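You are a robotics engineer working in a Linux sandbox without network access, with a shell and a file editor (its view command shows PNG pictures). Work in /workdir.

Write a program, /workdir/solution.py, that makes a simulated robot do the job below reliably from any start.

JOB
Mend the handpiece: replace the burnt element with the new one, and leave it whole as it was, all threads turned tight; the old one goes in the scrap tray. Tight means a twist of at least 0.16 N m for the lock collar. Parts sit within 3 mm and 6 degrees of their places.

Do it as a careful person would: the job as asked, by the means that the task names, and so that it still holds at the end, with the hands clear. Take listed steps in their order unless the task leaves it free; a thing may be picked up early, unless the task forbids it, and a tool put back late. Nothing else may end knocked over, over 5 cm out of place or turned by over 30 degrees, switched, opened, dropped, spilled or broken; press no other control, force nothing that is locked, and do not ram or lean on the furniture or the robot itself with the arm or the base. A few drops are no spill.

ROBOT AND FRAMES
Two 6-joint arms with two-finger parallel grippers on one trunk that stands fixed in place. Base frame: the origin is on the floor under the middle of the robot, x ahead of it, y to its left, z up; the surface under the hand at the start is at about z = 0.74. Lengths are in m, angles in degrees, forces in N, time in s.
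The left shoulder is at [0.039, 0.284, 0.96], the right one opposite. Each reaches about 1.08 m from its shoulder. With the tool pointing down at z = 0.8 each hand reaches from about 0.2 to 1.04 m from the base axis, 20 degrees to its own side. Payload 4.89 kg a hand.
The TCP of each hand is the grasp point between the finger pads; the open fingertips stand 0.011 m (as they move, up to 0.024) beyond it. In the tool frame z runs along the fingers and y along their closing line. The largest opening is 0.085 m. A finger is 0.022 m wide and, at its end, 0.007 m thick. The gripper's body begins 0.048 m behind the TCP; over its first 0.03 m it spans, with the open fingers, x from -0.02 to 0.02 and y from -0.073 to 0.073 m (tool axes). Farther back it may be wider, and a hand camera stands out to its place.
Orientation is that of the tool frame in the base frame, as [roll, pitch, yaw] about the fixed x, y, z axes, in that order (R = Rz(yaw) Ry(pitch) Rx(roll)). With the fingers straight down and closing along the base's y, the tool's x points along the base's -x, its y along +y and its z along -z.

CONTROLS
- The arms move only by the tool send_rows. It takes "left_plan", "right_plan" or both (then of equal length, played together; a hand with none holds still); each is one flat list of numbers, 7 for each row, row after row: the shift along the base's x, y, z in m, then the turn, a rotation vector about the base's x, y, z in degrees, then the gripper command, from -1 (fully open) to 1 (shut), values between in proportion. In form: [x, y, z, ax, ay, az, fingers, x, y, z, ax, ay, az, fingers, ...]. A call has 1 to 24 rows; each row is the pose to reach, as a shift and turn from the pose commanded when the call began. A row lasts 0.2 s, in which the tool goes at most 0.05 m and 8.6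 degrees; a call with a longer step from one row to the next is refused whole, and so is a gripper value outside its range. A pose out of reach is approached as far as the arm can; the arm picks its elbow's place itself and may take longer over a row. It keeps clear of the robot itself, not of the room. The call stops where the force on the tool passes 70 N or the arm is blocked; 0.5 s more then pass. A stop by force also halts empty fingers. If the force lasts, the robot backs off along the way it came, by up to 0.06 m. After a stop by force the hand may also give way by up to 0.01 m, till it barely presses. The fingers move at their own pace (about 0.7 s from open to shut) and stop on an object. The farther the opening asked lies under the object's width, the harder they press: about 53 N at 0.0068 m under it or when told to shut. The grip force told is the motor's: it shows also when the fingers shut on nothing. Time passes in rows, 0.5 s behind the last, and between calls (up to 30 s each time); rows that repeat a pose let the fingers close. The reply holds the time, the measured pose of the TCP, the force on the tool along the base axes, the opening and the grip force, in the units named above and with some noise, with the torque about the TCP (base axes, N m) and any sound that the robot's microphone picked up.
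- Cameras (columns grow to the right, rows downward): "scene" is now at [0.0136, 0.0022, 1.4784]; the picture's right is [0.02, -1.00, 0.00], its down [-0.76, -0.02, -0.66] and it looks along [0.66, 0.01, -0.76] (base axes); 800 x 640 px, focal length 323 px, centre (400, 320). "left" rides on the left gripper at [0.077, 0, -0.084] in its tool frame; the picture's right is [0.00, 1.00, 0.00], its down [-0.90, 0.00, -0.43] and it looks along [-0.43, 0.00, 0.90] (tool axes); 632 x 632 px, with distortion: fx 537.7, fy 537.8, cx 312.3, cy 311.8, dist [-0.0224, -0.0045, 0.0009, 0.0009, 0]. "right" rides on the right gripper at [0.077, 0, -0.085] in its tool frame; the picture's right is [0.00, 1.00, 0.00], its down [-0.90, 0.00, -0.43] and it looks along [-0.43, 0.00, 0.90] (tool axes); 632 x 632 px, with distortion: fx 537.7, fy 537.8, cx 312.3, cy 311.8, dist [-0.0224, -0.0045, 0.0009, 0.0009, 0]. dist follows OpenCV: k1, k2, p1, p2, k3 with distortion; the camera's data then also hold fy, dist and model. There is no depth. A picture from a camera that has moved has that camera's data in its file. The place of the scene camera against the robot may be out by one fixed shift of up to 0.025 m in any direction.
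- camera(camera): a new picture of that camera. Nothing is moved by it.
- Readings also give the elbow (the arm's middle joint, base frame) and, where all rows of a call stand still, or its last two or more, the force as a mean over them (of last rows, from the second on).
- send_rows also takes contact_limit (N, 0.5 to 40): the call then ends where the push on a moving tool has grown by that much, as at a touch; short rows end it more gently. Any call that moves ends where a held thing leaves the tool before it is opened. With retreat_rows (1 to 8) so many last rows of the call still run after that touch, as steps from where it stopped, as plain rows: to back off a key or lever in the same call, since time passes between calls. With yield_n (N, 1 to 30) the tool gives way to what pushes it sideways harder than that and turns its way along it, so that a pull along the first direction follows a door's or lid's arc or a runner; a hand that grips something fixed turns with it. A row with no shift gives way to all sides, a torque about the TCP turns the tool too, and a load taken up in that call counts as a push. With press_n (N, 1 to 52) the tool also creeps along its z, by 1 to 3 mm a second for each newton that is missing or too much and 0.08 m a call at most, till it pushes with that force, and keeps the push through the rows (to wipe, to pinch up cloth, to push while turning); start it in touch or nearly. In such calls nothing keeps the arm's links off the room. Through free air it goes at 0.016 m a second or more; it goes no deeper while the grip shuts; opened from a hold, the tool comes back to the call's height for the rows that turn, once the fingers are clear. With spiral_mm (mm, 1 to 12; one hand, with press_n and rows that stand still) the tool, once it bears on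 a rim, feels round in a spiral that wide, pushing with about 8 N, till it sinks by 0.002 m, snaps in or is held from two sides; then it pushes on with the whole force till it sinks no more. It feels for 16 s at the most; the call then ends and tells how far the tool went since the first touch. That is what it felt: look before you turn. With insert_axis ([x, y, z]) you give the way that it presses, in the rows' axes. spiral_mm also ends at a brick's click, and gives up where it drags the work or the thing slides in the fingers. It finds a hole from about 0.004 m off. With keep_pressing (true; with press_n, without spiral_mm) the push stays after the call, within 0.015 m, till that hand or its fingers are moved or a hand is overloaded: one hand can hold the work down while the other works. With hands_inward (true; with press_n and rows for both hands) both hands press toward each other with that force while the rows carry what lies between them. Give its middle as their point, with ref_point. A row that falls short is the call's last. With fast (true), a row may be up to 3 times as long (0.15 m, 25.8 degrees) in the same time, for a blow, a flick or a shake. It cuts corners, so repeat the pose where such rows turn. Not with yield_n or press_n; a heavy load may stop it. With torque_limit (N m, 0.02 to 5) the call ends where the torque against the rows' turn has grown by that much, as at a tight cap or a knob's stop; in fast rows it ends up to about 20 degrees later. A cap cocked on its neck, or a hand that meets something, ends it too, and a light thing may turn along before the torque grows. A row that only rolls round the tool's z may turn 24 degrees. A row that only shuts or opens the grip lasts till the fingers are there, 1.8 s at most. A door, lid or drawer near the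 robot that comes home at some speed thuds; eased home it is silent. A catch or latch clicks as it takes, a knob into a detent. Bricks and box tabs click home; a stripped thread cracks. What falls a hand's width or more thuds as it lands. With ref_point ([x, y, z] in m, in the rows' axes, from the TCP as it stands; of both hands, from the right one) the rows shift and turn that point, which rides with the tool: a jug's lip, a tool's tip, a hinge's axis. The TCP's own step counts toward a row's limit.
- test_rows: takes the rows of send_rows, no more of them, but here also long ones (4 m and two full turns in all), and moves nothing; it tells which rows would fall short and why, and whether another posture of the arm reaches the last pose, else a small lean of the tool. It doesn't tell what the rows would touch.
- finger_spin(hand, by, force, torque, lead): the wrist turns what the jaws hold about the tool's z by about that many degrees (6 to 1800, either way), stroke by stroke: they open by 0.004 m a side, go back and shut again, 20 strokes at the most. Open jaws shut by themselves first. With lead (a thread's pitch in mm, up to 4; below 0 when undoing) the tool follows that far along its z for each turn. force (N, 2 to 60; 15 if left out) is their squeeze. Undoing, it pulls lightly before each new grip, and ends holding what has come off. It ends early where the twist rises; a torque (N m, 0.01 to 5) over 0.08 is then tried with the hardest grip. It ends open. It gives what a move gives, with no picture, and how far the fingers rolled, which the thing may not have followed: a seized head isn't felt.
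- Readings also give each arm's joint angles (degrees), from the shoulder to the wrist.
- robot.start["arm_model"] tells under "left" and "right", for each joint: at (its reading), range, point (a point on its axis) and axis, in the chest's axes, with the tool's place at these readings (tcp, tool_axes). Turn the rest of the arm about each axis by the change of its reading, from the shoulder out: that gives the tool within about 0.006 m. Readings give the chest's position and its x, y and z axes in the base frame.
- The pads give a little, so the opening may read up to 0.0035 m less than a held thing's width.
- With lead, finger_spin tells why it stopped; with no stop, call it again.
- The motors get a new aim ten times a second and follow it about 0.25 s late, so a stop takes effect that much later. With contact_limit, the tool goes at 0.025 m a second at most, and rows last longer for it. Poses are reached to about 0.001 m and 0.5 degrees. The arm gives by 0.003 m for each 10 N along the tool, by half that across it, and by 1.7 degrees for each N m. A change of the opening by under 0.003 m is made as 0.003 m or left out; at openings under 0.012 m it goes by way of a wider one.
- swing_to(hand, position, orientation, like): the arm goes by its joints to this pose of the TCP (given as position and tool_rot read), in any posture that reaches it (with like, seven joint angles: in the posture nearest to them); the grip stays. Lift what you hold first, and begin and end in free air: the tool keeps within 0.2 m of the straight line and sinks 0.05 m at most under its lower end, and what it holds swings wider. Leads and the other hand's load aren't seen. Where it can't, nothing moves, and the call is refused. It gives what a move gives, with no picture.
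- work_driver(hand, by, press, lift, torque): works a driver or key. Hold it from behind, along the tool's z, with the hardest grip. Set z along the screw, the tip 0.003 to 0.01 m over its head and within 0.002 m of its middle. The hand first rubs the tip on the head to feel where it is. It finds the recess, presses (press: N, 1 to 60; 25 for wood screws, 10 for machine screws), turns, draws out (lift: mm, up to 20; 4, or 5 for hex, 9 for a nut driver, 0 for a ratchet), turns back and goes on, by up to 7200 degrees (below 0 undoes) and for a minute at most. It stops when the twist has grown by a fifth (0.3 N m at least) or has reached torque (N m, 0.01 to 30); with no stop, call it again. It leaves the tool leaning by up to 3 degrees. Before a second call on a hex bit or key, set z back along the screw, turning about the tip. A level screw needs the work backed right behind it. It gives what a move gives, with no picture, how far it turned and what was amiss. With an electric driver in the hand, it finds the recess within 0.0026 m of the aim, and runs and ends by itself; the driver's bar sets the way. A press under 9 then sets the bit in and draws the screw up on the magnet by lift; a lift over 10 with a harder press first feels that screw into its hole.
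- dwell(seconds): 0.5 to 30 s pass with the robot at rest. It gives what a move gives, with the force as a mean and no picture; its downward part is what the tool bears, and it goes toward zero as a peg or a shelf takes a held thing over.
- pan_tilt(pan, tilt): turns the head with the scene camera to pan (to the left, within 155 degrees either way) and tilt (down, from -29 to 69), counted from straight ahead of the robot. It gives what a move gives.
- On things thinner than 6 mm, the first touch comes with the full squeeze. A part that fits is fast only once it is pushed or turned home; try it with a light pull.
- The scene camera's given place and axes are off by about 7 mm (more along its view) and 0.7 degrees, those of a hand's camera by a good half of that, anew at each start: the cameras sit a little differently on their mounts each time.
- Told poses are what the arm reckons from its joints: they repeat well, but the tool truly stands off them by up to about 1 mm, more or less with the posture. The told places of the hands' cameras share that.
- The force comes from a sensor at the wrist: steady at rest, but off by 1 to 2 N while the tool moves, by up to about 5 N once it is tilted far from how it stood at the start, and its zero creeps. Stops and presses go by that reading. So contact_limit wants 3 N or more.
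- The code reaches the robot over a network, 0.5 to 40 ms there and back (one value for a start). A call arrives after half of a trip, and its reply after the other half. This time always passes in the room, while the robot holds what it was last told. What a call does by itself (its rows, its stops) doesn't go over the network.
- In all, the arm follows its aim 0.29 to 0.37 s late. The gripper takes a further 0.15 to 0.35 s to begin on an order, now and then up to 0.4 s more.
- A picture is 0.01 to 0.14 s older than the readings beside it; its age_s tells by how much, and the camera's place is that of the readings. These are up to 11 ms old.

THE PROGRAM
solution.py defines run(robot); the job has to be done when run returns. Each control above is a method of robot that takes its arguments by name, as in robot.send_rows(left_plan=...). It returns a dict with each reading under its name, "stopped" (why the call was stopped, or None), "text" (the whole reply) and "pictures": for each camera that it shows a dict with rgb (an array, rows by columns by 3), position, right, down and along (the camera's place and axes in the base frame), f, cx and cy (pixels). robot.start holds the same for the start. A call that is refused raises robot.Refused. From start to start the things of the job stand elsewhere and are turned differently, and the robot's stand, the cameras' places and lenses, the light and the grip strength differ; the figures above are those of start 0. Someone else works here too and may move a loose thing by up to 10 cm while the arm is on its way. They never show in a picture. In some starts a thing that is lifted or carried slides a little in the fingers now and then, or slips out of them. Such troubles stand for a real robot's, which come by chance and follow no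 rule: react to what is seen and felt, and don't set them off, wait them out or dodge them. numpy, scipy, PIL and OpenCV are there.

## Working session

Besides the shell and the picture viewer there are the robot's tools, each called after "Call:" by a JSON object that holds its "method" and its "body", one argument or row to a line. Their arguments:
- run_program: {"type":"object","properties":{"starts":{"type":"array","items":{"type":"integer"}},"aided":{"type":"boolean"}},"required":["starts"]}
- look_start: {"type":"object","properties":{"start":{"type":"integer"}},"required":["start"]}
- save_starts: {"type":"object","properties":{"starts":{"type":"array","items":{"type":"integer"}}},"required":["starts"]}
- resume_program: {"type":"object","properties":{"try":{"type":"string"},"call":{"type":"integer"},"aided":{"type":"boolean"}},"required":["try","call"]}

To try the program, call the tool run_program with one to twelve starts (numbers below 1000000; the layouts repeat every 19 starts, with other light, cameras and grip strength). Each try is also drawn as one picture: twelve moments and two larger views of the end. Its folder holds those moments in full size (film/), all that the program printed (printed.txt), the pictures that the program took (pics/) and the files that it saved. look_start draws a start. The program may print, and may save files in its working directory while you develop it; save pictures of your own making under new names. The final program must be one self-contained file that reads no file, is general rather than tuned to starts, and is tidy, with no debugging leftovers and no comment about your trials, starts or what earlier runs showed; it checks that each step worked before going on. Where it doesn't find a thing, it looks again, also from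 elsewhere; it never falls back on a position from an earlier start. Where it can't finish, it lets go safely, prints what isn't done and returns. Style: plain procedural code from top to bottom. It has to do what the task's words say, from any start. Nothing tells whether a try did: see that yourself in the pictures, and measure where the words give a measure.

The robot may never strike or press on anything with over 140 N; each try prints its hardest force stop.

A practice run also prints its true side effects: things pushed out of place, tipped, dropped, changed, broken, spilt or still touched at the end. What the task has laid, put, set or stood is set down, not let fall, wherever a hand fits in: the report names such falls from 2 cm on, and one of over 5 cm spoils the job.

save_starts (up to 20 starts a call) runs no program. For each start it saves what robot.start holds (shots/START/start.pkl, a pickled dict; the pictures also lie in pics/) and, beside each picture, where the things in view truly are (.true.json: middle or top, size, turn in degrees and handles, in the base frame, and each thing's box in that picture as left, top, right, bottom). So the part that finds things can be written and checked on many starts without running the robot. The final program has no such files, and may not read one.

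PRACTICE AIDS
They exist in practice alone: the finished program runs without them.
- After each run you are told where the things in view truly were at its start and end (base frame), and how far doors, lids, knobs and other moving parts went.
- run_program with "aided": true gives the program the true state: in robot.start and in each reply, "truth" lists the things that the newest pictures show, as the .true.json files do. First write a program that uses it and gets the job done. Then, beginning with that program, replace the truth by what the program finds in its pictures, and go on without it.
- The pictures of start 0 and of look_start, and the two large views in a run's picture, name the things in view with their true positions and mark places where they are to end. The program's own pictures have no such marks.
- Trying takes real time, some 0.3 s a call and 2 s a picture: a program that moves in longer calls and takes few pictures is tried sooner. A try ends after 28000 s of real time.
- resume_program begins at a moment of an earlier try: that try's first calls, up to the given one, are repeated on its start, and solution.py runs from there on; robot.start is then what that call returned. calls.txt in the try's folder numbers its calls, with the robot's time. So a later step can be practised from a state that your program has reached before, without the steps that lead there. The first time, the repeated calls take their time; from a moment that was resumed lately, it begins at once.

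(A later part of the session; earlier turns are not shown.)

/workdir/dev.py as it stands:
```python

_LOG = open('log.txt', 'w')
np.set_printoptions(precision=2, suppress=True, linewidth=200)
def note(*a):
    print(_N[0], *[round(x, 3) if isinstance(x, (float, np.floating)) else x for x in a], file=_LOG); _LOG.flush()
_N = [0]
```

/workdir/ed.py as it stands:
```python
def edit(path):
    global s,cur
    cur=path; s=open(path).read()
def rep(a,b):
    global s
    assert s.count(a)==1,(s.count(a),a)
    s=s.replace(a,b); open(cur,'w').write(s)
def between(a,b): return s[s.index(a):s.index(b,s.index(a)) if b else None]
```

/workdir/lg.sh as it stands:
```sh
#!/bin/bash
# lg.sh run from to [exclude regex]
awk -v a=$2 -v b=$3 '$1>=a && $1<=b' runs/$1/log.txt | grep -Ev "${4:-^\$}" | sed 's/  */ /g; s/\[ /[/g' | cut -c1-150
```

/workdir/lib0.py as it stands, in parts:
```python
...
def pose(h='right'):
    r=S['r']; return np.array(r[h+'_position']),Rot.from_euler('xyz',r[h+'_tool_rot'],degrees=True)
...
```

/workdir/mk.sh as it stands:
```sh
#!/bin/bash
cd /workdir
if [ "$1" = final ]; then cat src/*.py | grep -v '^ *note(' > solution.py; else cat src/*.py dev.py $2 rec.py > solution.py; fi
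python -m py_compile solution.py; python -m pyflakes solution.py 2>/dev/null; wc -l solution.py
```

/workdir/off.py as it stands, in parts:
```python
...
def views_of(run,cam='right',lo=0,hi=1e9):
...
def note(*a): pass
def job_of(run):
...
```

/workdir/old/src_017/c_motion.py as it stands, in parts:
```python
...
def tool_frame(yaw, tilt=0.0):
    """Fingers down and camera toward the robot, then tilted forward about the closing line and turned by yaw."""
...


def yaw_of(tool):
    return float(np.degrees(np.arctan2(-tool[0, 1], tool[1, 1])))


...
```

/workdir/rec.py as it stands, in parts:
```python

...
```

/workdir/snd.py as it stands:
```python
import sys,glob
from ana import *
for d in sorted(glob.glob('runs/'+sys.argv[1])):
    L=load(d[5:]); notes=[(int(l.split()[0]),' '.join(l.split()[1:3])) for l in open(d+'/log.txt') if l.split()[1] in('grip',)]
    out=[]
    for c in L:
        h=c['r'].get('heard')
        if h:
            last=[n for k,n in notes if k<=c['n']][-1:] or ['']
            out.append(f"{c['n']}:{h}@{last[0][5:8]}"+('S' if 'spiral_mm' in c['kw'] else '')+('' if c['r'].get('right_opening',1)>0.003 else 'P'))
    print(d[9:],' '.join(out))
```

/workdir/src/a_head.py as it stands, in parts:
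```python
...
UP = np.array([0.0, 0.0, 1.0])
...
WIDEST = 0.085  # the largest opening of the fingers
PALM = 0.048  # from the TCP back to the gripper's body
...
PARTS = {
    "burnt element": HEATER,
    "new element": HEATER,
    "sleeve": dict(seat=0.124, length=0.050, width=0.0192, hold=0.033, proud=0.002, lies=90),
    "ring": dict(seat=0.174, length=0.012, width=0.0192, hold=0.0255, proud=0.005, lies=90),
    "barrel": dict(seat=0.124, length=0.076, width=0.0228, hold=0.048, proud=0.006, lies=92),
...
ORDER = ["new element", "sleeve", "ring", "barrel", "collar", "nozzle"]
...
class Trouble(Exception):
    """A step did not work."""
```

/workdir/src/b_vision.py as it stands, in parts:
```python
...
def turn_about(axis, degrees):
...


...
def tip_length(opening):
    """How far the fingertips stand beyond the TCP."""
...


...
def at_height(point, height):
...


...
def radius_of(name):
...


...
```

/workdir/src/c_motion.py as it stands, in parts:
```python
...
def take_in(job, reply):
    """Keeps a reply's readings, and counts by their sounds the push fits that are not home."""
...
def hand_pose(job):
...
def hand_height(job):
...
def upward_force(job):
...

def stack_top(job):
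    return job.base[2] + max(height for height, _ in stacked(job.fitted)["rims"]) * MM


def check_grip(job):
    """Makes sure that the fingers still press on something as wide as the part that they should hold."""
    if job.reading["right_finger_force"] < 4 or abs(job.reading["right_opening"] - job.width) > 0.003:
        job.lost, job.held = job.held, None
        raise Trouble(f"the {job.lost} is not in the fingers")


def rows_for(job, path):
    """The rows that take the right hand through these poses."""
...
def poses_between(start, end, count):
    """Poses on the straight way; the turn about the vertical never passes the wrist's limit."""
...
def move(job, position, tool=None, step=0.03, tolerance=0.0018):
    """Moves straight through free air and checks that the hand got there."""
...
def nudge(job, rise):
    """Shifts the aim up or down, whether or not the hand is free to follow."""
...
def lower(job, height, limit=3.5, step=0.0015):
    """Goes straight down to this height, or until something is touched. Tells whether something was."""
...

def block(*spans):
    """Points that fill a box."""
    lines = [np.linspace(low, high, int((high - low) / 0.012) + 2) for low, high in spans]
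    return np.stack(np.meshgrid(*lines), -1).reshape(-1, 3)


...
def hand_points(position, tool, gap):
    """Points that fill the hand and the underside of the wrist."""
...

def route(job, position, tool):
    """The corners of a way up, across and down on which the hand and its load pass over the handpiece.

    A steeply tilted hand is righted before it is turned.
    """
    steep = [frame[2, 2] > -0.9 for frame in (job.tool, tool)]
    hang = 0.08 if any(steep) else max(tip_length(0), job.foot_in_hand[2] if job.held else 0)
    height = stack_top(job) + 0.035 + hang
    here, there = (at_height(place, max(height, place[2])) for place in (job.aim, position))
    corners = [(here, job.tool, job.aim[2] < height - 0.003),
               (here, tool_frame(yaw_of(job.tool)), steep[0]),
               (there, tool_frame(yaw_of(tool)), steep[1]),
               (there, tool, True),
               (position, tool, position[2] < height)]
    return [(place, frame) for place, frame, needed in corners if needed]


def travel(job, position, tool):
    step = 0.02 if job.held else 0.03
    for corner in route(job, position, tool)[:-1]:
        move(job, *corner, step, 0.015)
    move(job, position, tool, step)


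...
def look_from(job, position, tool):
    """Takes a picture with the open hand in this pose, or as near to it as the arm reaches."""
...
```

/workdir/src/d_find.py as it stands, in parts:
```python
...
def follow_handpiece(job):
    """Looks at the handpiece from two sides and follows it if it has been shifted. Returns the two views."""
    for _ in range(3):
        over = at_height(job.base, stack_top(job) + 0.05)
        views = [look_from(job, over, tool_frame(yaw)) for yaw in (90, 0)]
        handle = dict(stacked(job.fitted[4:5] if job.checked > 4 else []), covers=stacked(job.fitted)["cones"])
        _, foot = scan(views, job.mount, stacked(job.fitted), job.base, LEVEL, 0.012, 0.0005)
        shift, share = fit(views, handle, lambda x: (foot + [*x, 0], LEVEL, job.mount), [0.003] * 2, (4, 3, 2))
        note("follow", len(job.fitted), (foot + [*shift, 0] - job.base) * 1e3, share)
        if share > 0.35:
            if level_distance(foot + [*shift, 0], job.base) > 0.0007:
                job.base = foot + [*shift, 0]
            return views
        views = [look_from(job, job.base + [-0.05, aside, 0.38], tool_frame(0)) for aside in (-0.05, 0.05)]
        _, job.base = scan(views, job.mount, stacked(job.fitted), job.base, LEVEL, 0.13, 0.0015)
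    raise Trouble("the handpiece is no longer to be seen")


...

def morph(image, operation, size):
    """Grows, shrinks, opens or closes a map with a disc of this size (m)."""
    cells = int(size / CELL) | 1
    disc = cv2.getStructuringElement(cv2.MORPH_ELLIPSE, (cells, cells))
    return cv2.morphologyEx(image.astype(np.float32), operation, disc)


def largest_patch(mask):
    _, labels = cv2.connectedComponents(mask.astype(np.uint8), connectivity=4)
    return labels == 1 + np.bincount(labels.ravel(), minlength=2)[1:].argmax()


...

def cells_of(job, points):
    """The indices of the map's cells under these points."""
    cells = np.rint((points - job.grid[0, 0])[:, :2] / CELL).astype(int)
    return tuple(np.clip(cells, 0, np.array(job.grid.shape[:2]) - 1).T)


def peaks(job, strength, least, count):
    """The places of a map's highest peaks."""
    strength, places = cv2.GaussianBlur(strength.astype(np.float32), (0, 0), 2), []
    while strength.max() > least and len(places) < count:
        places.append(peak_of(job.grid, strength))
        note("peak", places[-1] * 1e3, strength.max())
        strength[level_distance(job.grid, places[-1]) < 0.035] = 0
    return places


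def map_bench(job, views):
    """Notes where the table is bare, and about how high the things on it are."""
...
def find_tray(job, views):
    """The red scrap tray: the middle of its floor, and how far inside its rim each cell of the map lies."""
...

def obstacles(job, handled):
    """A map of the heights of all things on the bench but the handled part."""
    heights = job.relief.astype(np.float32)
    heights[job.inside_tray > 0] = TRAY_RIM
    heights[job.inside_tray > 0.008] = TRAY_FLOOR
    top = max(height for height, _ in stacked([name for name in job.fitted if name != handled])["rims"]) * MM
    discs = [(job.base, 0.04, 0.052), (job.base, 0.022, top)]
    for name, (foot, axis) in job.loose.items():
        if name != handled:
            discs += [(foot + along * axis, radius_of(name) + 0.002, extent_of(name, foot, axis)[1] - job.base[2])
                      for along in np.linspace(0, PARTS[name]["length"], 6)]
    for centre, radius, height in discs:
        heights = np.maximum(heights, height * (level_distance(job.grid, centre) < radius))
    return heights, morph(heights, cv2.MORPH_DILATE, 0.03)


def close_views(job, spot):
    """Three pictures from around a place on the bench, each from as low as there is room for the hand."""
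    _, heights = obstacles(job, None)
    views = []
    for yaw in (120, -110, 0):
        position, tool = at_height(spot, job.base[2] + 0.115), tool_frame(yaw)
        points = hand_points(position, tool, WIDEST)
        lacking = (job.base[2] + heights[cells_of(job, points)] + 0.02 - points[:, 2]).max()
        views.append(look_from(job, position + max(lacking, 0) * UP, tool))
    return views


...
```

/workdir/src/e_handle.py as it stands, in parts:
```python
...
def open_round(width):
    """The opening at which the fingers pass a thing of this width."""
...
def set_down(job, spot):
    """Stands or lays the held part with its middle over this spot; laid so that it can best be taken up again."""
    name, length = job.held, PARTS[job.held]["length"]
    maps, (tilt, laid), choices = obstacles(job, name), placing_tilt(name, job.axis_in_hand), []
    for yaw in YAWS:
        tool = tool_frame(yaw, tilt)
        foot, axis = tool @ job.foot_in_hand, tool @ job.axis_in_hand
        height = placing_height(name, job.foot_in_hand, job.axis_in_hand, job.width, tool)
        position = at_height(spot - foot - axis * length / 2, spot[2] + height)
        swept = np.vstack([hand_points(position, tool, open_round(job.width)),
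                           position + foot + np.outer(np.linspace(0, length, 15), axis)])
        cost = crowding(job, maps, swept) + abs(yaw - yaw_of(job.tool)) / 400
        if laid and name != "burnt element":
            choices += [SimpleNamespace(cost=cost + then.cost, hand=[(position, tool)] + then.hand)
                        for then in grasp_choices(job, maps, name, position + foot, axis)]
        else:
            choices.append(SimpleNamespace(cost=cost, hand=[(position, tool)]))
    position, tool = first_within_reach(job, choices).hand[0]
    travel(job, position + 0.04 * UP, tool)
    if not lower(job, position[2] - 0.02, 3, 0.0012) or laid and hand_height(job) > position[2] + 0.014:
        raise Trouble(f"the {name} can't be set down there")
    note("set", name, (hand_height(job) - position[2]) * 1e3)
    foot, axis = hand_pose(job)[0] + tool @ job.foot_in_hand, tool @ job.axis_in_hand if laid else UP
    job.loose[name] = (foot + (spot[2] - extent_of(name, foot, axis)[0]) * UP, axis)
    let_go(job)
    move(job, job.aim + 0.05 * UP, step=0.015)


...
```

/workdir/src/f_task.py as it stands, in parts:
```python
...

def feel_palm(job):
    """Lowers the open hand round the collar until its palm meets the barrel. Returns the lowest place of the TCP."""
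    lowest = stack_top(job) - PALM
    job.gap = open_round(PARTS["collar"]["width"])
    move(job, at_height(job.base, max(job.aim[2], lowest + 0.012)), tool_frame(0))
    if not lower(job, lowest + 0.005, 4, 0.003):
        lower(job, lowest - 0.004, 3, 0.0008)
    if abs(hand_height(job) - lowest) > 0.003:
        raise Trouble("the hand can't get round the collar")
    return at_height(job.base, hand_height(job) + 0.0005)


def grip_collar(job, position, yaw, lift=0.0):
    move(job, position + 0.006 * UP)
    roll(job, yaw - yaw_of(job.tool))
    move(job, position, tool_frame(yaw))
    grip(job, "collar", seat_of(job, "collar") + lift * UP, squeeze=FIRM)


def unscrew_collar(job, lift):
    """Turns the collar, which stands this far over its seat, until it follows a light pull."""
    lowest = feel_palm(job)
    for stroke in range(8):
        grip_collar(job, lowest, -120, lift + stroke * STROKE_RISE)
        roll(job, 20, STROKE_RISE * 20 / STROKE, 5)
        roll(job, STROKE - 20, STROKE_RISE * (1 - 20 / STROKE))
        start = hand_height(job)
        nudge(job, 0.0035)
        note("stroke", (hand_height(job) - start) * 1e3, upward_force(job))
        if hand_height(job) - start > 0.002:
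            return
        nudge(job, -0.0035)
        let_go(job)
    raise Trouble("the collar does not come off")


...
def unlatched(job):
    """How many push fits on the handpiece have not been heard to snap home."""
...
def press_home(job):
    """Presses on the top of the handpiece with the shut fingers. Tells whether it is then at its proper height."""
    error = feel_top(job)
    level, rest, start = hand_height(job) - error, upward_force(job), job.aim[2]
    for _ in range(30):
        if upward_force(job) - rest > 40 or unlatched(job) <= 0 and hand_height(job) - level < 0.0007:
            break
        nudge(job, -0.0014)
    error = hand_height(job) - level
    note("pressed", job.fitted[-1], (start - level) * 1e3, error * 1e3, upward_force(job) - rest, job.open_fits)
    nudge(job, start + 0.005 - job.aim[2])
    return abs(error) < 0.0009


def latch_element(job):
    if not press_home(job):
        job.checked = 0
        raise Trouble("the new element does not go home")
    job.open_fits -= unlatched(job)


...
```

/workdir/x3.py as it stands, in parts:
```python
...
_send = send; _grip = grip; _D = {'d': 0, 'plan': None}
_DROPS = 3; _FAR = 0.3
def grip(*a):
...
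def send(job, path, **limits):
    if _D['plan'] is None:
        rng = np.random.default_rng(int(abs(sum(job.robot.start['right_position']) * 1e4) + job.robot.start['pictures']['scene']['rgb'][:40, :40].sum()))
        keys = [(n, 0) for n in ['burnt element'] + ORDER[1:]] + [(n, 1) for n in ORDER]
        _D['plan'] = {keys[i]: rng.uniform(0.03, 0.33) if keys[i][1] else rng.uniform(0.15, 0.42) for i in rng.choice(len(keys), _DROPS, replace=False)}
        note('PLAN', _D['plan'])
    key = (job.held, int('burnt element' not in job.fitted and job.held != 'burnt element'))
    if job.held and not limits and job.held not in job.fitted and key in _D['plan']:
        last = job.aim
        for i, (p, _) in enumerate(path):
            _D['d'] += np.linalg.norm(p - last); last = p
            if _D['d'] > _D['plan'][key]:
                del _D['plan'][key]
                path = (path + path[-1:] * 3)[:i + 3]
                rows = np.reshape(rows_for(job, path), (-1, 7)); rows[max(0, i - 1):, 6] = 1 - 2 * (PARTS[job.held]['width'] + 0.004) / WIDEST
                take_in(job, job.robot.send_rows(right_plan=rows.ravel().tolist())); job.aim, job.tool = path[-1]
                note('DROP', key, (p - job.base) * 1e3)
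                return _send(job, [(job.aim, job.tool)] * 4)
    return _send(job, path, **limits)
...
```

```bash
cd /workdir && python ana.py 033_start3 138 147 | cut -c1-170;  python ana.py 033_start3 178 180 collar barrel | cut -c1-250; python ana.py 033_start3 116 120 | cut -c1-170; ./lg.sh 033_start3 370 420 'peak|tray|spot'; python snd.py '033*'
```

```text
138 send_r r16(0.0,0.0,1.9|280) t210 [0.5813,-0.0913,0.8976] [-179.8,-0.1,0.0] F[-0.2,2.7,4.2] Tz-0.05 o41.6 g44 
139 send_r r3(0.0,0.0,3.5|0) t211 [0.5813,-0.0913,0.8976] [-179.8,-0.1,0.0] F[1.9,4.0,-4.7] Tz-0.04 o41.6 g43 
140 send_r r3(0.0,0.0,-3.5|0) t212 [0.5813,-0.0913,0.8976] [-179.8,-0.2,0.0] F[-0.3,3.1,4.0] Tz-0.05 o41.6 g44 
141 send_r r6(0.0,0.0,0.0|0) t215 [0.5813,-0.0912,0.8976] [-179.8,-0.2,0.0] F[0.0,0.3,-0.7] Tz-0.01 o53.2 g0 
142 send_r r2(-0.1,0.1,3.5|0) t216 [0.5814,-0.092,0.8995] [-179.8,-0.1,0.0] F[-0.3,0.0,-0.3] Tz-0.04 o53.2 g0 
143 send_r r17(0.0,0.0,0.0|-300) t220 [0.5816,-0.0919,0.8993] [179.9,0.0,60.0] F[-0.1,-0.3,-0.5] Tz-0.02 o53.2 g0 
144 send_r r2(0.0,0.1,-5.9|0) t221 [0.5823,-0.0918,0.8972] [179.6,-0.3,60.1] F[-1.1,-0.5,7.6] Tz-0.01 o53.2 g0 
145 send_r r2(-0.8,0.3,-3.2|-0) t222 [0.5821,-0.0915,0.8971] [-179.9,-0.2,60.1] F[0.6,-1.2,13.8] Tz-0.02 o53.2 g0 
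146 send_r r2(-0.6,-0.0,-3.1|-0) t223 [0.5824,-0.0914,0.897] [179.8,0.0,60.1] F[1.2,-1.9,20.3] Tz-0.01 o53.2 g0 
147 send_r r6(0.0,0.0,0.0|0) t226 [0.5823,-0.0915,0.8971] [179.8,0.0,60.1] F[-0.2,0.2,-0.3] Tz-0.02 o65.3 g0 
178 send_r r24(0.0,0.0,-66.0|0) conta=4 t264 [0.5816,-0.0918,0.9241] [179.8,-0.1,179.8] F[0.1,0.0,0.6] Tz-0.01 o53.2 g0  <barr [0.582,-0.091,0.907] y157.0 t1> <coll [0.582,-0.091,0.869] y157.0 t0>
179 send_r r10(0.0,0.0,-26.9|0) conta=4 t266 [0.5817,-0.0919,0.8975] [179.8,-0.1,179.8] F[-0.2,-0.1,0.0] Tz-0.01 o53.2 g0  <barr [0.582,-0.091,0.907] y157.0 t1> <coll [0.582,-0.091,0.869] y157.0 t0>
180 send_r r13(0.0,0.0,-9.0|0) conta=3 t268 [0.5818,-0.0919,0.8975] [179.8,-0.1,179.8] F[-0.2,0.1,0.6] Tz-0.02 o53.2 g0 stopped in row 4: touch <barr [0.582,-0.091,0.907] y157.0 t1> <coll [0.582,-0.091,0.869] y157.0 t0>
116 send_r r2(0.0,0.0,8.9|0) t163 [0.5812,-0.0912,0.9991] [179.8,-0.2,-90.1] F[-0.1,0.0,-0.9] Tz-0.02 o84.8 g0 
117 send_r r13(0.2,-0.2,-0.1|-90) t166 [0.5816,-0.0915,0.999] [-179.6,0.2,179.8] F[-0.1,0.2,-0.5] Tz0.0 o84.8 g0 
118 send_r r2(-0.0,-0.0,-9.0|0) t167 [0.5816,-0.0914,0.9897] [-179.6,0.2,179.9] F[0.0,0.2,-0.2] Tz-0.01 o84.8 g0 
119 camera camer=right 
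120 send_r r2(-0.0,-0.0,0.0|0) t169 [0.5817,-0.0915,0.9899] [179.9,0.2,179.9] F[-0.3,0.2,-0.3] Tz-0.01 o52.8 g0 
373 follow 5 [0.36 -0.13 0. ] 0.902
373 offset collar 0.63 [0.01 -0.19 5. ]
377 TROUBLE the hand can't get round the collar
406 follow 5 [0.23 0.05 0. ] 0.962
406 offset collar 0.658 [0.13 0.02 3.88]
414 grip collar 41.6 43.7 [-1.3, 0.6, 0.5]
417 stroke 0.0 -6.8
start106 98:pop@noz 307:pop@bur 398:snap@newP 692:snap@nozP
start107 102:pop@noz 313:pop@bur 404:snap@newP 700:snap@nozP
start110 97:pop@noz 311:pop@bur 401:snap@newP 765:snap@nozP
start21 97:pop@noz 308:pop@bur 399:snap@newP 697:snap@nozP
start28 96:pop@noz 306:pop@bur 398:snap@newP 670:thud@noz 743:thud, thud@noz 744:thud, thud@noz
start3 99:pop@noz 212:pop@col 580:snap@bur 583:pop@bur 669:snap@newP 969:snap@nozP
start35 97:pop@noz 309:pop@bur 422:snap@newP 712:snap@nozP
```

```bash
cd /workdir && python ana.py 033_start3 97 100 barrel ring | cut -c1-8,28-250; python ana.py 033_start3 123 138 barrel ring collar| cut -c1-4,30-250; python ana.py 033_start3 211 213 barrel ring burnt| cut -c1-4,30-280; python ana.py 033_start3 409 410 barrel ring burnt| cut -c1-4,30-280
```

```text
97 send_ t130 [0.5821,-0.092,0.9574] [179.8,-0.2,-179.8] F[-0.2,-0.2,-19.2] Tz-0.02 o26.8 g42  <barr [0.582,-0.091,0.903] y-84.0 t1>
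98 send_ t131 [0.5819,-0.0921,0.9578] [179.8,-0.2,-179.8] F[-0.5,0.1,-21.4] Tz-0.02 o26.8 g42  <barr [0.582,-0.091,0.903] y-84.0 t1>
99 send_ t133 [0.5816,-0.0917,0.9663] [179.8,-0.1,-179.8] F[0.1,0.1,-0.5] Tz-0.02 o26.8 g42 heard: pop <barr [0.583,-0.091,0.903] y-84.0 t1>
100 send) t134 [0.5816,-0.0917,0.9662] [179.8,-0.1,179.7] F[-0.1,0.1,-0.1] Tz-0.03 o26.8 g23  <barr [0.583,-0.091,0.903] y-84.0 t1>
123 ) conta=3 t179 [0.582,-0.0912,0.8935] [179.9,0.2,179.9] F[0.0,-0.6,0.7] Tz-0.01 o52.8 g0 stopped in row 8: touch <ring [0.582,-0.091,0.92] y-84.0 t0> <barr [0.583,-0.091,0.903] y-84.0 t1> <coll [0.582,-0.091,0.865] y-84.0
124 ) t180 [0.5809,-0.0926,0.8993] [179.9,0.2,179.9] F[0.2,0.8,-0.6] Tz-0.01 o52.8 g0  <ring [0.582,-0.091,0.92] y-84.0 t0> <barr [0.583,-0.091,0.903] y-84.0 t1> <coll [0.582,-0.091,0.865] y-84.0 t0>
125 0) t182 [0.5809,-0.0926,0.8995] [179.9,-0.3,60.0] F[-0.4,0.1,0.0] Tz-0.01 o52.8 g0  <ring [0.582,-0.091,0.92] y-84.0 t0> <barr [0.583,-0.091,0.903] y-84.0 t1> <coll [0.582,-0.091,0.865] y-84.0 t0>
126  t183 [0.581,-0.0914,0.8939] [179.9,-0.3,60.1] F[-0.4,0.3,-0.3] Tz-0.02 o52.8 g0  <ring [0.582,-0.091,0.92] y-84.0 t0> <barr [0.583,-0.091,0.903] y-84.0 t1> <coll [0.582,-0.091,0.865] y-84.0 t0>
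127 t185 [0.5812,-0.0916,0.8941] [179.8,-0.3,60.1] F[-0.3,0.5,0.0] Tz-0.03 o41.6 g44  <ring [0.582,-0.091,0.92] y-84.0 t0> <barr [0.583,-0.092,0.903] y-84.0 t1> <coll [0.582,-0.091,0.865] y-84.0 t0>
128  t187 [0.5815,-0.0917,0.8943] [179.9,-0.3,80.0] F[-0.1,0.5,-0.1] Tz-0.16 o41.6 g44  <ring [0.582,-0.091,0.92] y-83.0 t0> <barr [0.583,-0.091,0.904] y-64.0 t1> <coll [0.582,-0.091,0.865] y-64.0 t0>
129 0) t191 [0.581,-0.091,0.896] [179.9,-0.2,0.4] F[0.7,2.8,0.3] Tz-0.04 o41.6 g44  <ring [0.582,-0.091,0.92] y-63.0 t1> <barr [0.582,-0.092,0.906] y-143.0 t1> <coll [0.582,-0.091,0.867] y-143.0 t0>
130 t192 [0.581,-0.0911,0.896] [179.9,-0.1,0.4] F[2.7,4.0,-6.6] Tz-0.04 o41.6 g44  <ring [0.582,-0.091,0.92] y-63.0 t1> <barr [0.582,-0.092,0.906] y-143.0 t1> <coll [0.582,-0.091,0.867] y-143.0 t0>
131  t194 [0.581,-0.0911,0.896] [179.9,-0.1,0.4] F[1.2,3.6,-0.1] Tz-0.04 o41.6 g44  <ring [0.582,-0.091,0.92] y-63.0 t1> <barr [0.582,-0.092,0.906] y-143.0 t1> <coll [0.582,-0.091,0.867] y-143.0 t0>
132 t196 [0.5809,-0.092,0.896] [-179.6,-0.1,0.1] F[-0.1,-0.1,-0.1] Tz-0.01 o53.2 g0  <ring [0.582,-0.091,0.92] y-63.0 t1> <barr [0.582,-0.092,0.906] y-143.0 t1> <coll [0.582,-0.091,0.867] y-143.0 t0>
133  t197 [0.5815,-0.0918,0.8999] [-179.6,-0.1,0.1] F[-0.2,0.3,-0.7] Tz-0.04 o53.2 g0  <ring [0.582,-0.091,0.92] y-63.0 t1> <barr [0.582,-0.092,0.906] y-143.0 t1> <coll [0.582,-0.091,0.867] y-143.0 t0>
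134 00) t201 [0.5814,-0.0919,0.9001] [179.9,-0.3,60.2] F[-0.3,-0.1,0.1] Tz-0.01 o53.2 g0  <ring [0.582,-0.091,0.92] y-63.0 t1> <barr [0.582,-0.092,0.906] y-143.0 t1> <coll [0.582,-0.091,0.867] y-143.0 t0>
135  t202 [0.582,-0.0917,0.8955] [179.8,-0.4,60.3] F[-0.1,0.0,3.1] Tz-0.01 o53.2 g0  <ring [0.582,-0.091,0.92] y-63.0 t1> <barr [0.582,-0.092,0.905] y-143.0 t1> <coll [0.582,-0.091,0.867] y-143.0 t0>
136 t204 [0.5817,-0.0915,0.8956] [-179.7,-0.2,60.3] F[-1.5,0.6,3.0] Tz0.0 o41.6 g44  <ring [0.582,-0.091,0.92] y-63.0 t1> <barr [0.582,-0.092,0.905] y-143.0 t1> <coll [0.582,-0.091,0.867] y-143.0 t0>
137  t206 [0.5818,-0.0915,0.8957] [-179.7,-0.2,79.8] F[-0.8,-0.2,4.9] Tz-0.06 o41.6 g43  <ring [0.582,-0.091,0.92] y-61.0 t0> <barr [0.582,-0.092,0.906] y-124.0 t1> <coll [0.582,-0.091,0.867] y-124.0 t0>
138 0) t210 [0.5813,-0.0913,0.8976] [-179.8,-0.1,0.0] F[-0.2,2.7,4.2] Tz-0.05 o41.6 g44  <ring [0.582,-0.091,0.92] y-42.0 t1> <barr [0.581,-0.091,0.908] y157.0 t1> <coll [0.582,-0.091,0.869] y157.0 t0>
211 0) conta=4 t305 [0.5815,-0.0912,0.9241] [180.0,0.0,-179.9] F[0.4,-0.2,0.2] Tz-0.01 o53.2 g0  <ring [0.582,-0.091,0.92] y-43.0 t1> <barr [0.581,-0.091,0.907] y157.0 t1> <elem [0.582,-0.091,0.889] y-84.0 t0>
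212 0) conta=4 t308 [0.5815,-0.0916,0.8972] [180.0,0.1,-179.9] F[-0.6,0.5,0.8] Tz-0.02 o53.2 g0 heard: pop stopped in row 10: touch <ring [0.581,-0.091,0.92] y-43.0 t1> <barr [0.581,-0.09,0.907] y157.0 t2> <elem [0.582,-0.091,0.889] y-84.0 t0>
213 t310 [0.5816,-0.0917,0.8972] [180.0,0.1,-179.9] F[0.3,0.0,0.4] Tz-0.02 o65.3 g0  <ring [0.581,-0.091,0.92] y-43.0 t1> <barr [0.581,-0.09,0.907] y157.0 t2> <elem [0.582,-0.091,0.889] y-84.0 t1>
409 0) conta=4 t554 [0.5814,-0.0914,0.8969] [-179.8,0.2,179.6] F[-0.3,0.3,0.2] Tz0.01 o53.2 g0  <ring [0.583,-0.091,0.92] y-45.0 t0> <barr [0.582,-0.091,0.902] y156.0 t0> <elem [0.582,-0.091,0.889] y-84.0 t0>
410 ) conta=3 t556 [0.5818,-0.0914,0.8918] [-179.9,0.2,179.6] F[-0.7,0.5,0.6] Tz-0.01 o53.2 g0 stopped in row 10: touch <ring [0.583,-0.091,0.92] y-45.0 t0> <barr [0.582,-0.091,0.902] y156.0 t0> <elem [0.582,-0.091,0.889] y-84.0 t0>
```

```bash
cd /workdir
cat > x4.py <<'E'

def run(robot):
    job = SimpleNamespace(robot=robot, reading=robot.start, gap=0.053, held=None, open_fits=0)
    job.aim, job.tool = hand_pose(job)
    def show():
        r = job.reading; t = robot.truth.get('steel barrel', {}); print(r['right_position'][2], r['right_force'], r.get('heard'), t.get('centre'), t.get('tilt'))
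    robot.camera(camera='right')
    lower(job, 0.888, 3, 0.0008); show()
    for i in range(7):
        nudge(job, -0.0025); show()
        if upward_force(job) > 38: break
    nudge(job, 0.9 - job.aim[2]); show()
E
./mk.sh dev x4.py
```

```text
1504 solution.py
```

Call:
{"method": "resume_program", "body": {
  "try": "033_start3",
  "call": 134,
  "aided": true
}}

```text
start 3: the program ran to its end; ended at 213 s after 10 calls; force stops 0; side effects: none; picture: runs/034_start3/film.png
truly, at the start (base frame, m): steel barrel middle [0.582, -0.091, 0.902], turned -84.0 degrees; new element middle [0.567, -0.248, 0.779], turned -114.0 degrees; lock collar middle [0.582, -0.091, 0.865], turned -84.0 degrees; air nozzle middle [0.582, -0.091, 0.948], turned -84.0 degrees; scrap tray top [0.57, 0.11, 0.744], turned -86.0 degrees; scrap tray middle [0.57, 0.11, 0.754], turned -86.0 degrees; clamped handle middle [0.582, -0.091, 0.802], turned -84.0 degrees; spares tray middle [0.576, -0.307, 0.75], turned -114.0 degrees
truly, at the end (base frame, m): steel barrel middle [0.582, -0.091, 0.902], turned -143.0 degrees; new element middle [0.567, -0.248, 0.779], turned -114.0 degrees; lock collar middle [0.582, -0.091, 0.867], turned -144.0 degrees; air nozzle middle [0.412, -0.091, 0.76], turned -83.0 degrees; scrap tray top [0.57, 0.11, 0.744], turned -86.0 degrees; clamped handle middle [0.582, -0.091, 0.802], turned -84.0 degrees; scrap tray middle [0.57, 0.11, 0.754], turned -86.0 degrees; spares tray middle [0.576, -0.307, 0.75], turned -114.0 degrees; handpiece leaflet middle [0.902, -0.248, 0.873], turned -80.0 degrees
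0.8954 [-0.2, -0.2, 0.6] None [0.582, -0.092, 0.906] 1
0.8953 [-0.2, -0.2, 4.2] None [0.582, -0.092, 0.905] 1
0.8953 [0.5, 0.2, 10.5] None [0.582, -0.091, 0.905] 1
0.8951 [-0.6, 1.5, 14.9] None [0.582, -0.091, 0.905] 1
0.895 [-1.4, 1.2, 21.3] None [0.582, -0.091, 0.905] 1
0.8945 [-3.3, -1.0, 25.8] None [0.582, -0.092, 0.905] 1
0.8915 [-4.1, -1.0, 23.9] None [0.582, -0.091, 0.902] 0
0.8916 [-6.3, -3.1, 30.4] None [0.582, -0.091, 0.902] 0
0.8997 [0.1, 0.1, -0.5] None [0.582, -0.091, 0.902] 0
```

```bash
cd /workdir && python - <<'E'
from ed import *
import ed
edit('src/f_task.py')
rep(between('def feel_palm','def grip_collar'),'''def push_down(job, level, latched=lambda: True):
    """Pushes on what the hand touches, with 40 N at most, until it is latched and the hand is down at this level.

    Backs off again, and returns how far over the level the hand stayed.
    """
    rest, start = upward_force(job), job.aim[2]
    for _ in range(30):
        if upward_force(job) - rest > 40 or latched() and hand_height(job) - level < 0.0007:
            break
        nudge(job, -0.0014)
    error = hand_height(job) - level
    note("pressed", job.fitted[-1], (start - level) * 1e3, error * 1e3, upward_force(job) - rest, job.open_fits)
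    nudge(job, start + 0.005 - job.aim[2])
    return error


def feel_palm(job):
    """Lowers the open hand round the collar until its palm meets the barrel. Returns the lowest place of the TCP.

    A barrel that sticks in the collar and has risen with it is pushed back down.
    """
    lowest = stack_top(job) - PALM
    job.gap = open_round(PARTS["collar"]["width"])
    move(job, at_height(job.base, max(job.aim[2], lowest + 0.012)), tool_frame(yaw_of(job.tool)))
    if not lower(job, lowest + 0.008, 4, 0.003):
        lower(job, lowest - 0.004, 3, 0.0008)
    if abs(hand_height(job) - lowest - 0.003) > 0.006:
        raise Trouble("the hand can't get round the collar")
    return at_height(job.base, lowest + push_down(job, lowest) + 0.0005)


''')
rep('''    lowest = feel_palm(job)
    for stroke in range(8):
        grip_collar(job, lowest, -120,''','''    for stroke in range(8):
        grip_collar(job, feel_palm(job), -120,''')
rep(between('    level, rest, start = hand_height(job) - error','def latch_element'),'''    return abs(push_down(job, hand_height(job) - error, lambda: unlatched(job) <= 0)) < 0.0009


''')
edit('src/d_find.py')
morph=between('def morph','def largest_patch'); rep(morph,'')
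cells=between('def cells_of','def peaks'); rep(cells,'')
obst=between('def obstacles','def close_views'); rep(obst,'')
rep(between('        position, tool = at_height(spot, job.base[2] + 0.115)','    return views\n\n\ndef spot_part'),'''        height = max(job.base[2] + 0.115, clear_height(job, heights, spot, tool_frame(yaw)) + 0.02)
        views.append(look_from(job, at_height(spot, height), tool_frame(yaw)))
''')
edit('src/c_motion.py')
top=between('def stack_top','def check_grip'); rep(top,'')
hand=between('def block','def route'); rep(hand,'')
open('src/bb_room.py','w').write('''

# ---------------------------------------------------------------- room for the hand

'''+morph+cells+top+obst+hand+'''def load_points(job, position, tool):
    """Points along the middle line of the held part."""
    length = PARTS[job.held]["length"]
    return position + np.linspace(job.foot_in_hand, job.foot_in_hand + length * job.axis_in_hand, 15) @ tool.T


def clear_height(job, heights, position, tool):
    """The height of the TCP over this place at which the hand and its load just pass over a map of heights."""
    points = hand_points(position, tool, WIDEST)
    if job.held:
        points = np.vstack([points, load_points(job, position, tool) - radius_of(job.held) * UP])
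    return position[2] + (job.base[2] + heights[cells_of(job, points)] - points[:, 2]).max()
''')
rep(between('def route','def travel'),'''def route(job, position, tool):
    """The corners of a way up, across and down, on which a steeply tilted hand is righted before it is turned.

    The way passes over the handpiece, but a part is carried no higher than the things on its way ask for.
    """
    steep = [pose for pose in ((job.aim, job.tool), (position, tool)) if pose[1][2, 2] > -0.9]
    across = [(job.aim, job.tool), *((place, tool_frame(yaw_of(frame))) for place, frame in steep), (position, tool)]
    hang = 0.08 if steep else max(tip_length(0), job.foot_in_hand[2] if job.held else 0)
    height = stack_top(job) + 0.035 + hang
    if job.held:
        _, heights = obstacles(job, job.held)
        way = [pose for start, end in zip(across, across[1:]) for pose in [start] + poses_between(start, end, 16)]
        height = min(height, 0.03 + max(clear_height(job, heights, *pose) for pose in way))
    up = [(at_height(job.aim, height), job.tool)] * bool(job.aim[2] < height - 0.003)
    down = [(position, tool)] * bool(position[2] < height)
    return up + [(at_height(place, max(height, place[2])), frame) for place, frame in across[1:]] + down


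''')
edit('src/e_handle.py')
rep('''np.vstack([hand_points(position, tool, open_round(job.width)),
                           position + foot + np.outer(np.linspace(0, length, 15), axis)])''','''np.vstack([hand_points(position, tool, open_round(job.width)), load_points(job, position, tool)])''')
E
ls src/*.py; cat > t16.py <<'E'
from off import *
import time
run='027_start32'; job=job_of(run); V=views_of(run,lo=27,hi=50)[:6]; map_bench(job,V); find_tray(job,V); job.blocked=[]; job.fitted=ORDER[:5]
job.loose={'collar':(np.array([.445,-.116,.74]),UP),'ring':(np.array([.445,.154,.74]),UP),'barrel':(np.array([.442,.064,.74]),UP)}
job.held='nozzle'; job.foot_in_hand=np.array([0,0,0.025]); job.axis_in_hand=-UP
def show(a,t,b,u):
    job.aim,job.tool=np.array(a),t; t0=time.time()
    print([((p*1e3).round().tolist(),round(yaw_of(f)),round(np.degrees(np.arcsin(-f[2,0])))) for p,f in route(job,np.array(b),u)],round(time.time()-t0,2))
show([.445,-.026,.79],tool_frame(-45,-60),[.445,-.02,.80],tool_frame(90,42))
show([.445,-.026,.79],tool_frame(0,30),[.445,-.02,.80],tool_frame(-90,-60))
show([.445,-.226,.79],tool_frame(0,0),[.445,-.02,.80],tool_frame(0,0))
show(job.base+[0,0,.237],tool_frame(0,0),[.445,-.02,.80],tool_frame(0,0))
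E
python t16.py
```

```text
src/a_head.py
src/b_vision.py
src/bb_room.py
src/c_motion.py
src/d_find.py
src/e_handle.py
src/f_task.py
[([445.0, -26.0, 837.0], -45, -60), ([445.0, -26.0, 837.0], -45, 0), ([445.0, -20.0, 837.0], 90, 0), ([445.0, -20.0, 837.0], 90, 42), ([445.0, -20.0, 800.0], 90, 42)] 0.08
[([445.0, -26.0, 844.0], 0, 30), ([445.0, -26.0, 844.0], 0, 0), ([445.0, -20.0, 844.0], -90, 0), ([445.0, -20.0, 844.0], -90, -60), ([445.0, -20.0, 800.0], -90, -60)] 0.09
[([445.0, -226.0, 837.0], 0, 0), ([445.0, -20.0, 837.0], 0, 0), ([445.0, -20.0, 800.0], 0, 0)] 0.07
[([614.0, -26.0, 1000.0], 0, 0), ([445.0, -20.0, 1000.0], 0, 0), ([445.0, -20.0, 800.0], 0, 0)] 0.07
```

```bash
cd /workdir && python - <<'E'
from ed import *
edit('x3.py')
rep(between("                path = (path + path[-1:] * 3)[:i + 3]","                note('DROP'"),'''                _send(job, path[:i + 1]); p, t = path[i]; t2 = turn_about([*np.random.randn(2), 0], 8) @ t
                _send(job, [(p, t2)] * 2)
                rows = np.reshape(rows_for(job, [(p, t2)] * 4 + [(p, t)]), (-1, 7)); rows[:, 6] = 1 - 2 * (job.width + 0.004) / WIDEST
                take_in(job, job.robot.send_rows(right_plan=rows.ravel().tolist())); job.aim, job.tool = p, t
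''')
rep("        note('PLAN'","        if rng.random() < 0.5: _D['plan'][('new element', 1)] = rng.uniform(0.06, 0.25)\n        note('PLAN'")
rep("_DROPS = 3","_DROPS = 2")
E
./mk.sh dev x3.py; cp -r src old/src_035
```

```text
1552 solution.py
```

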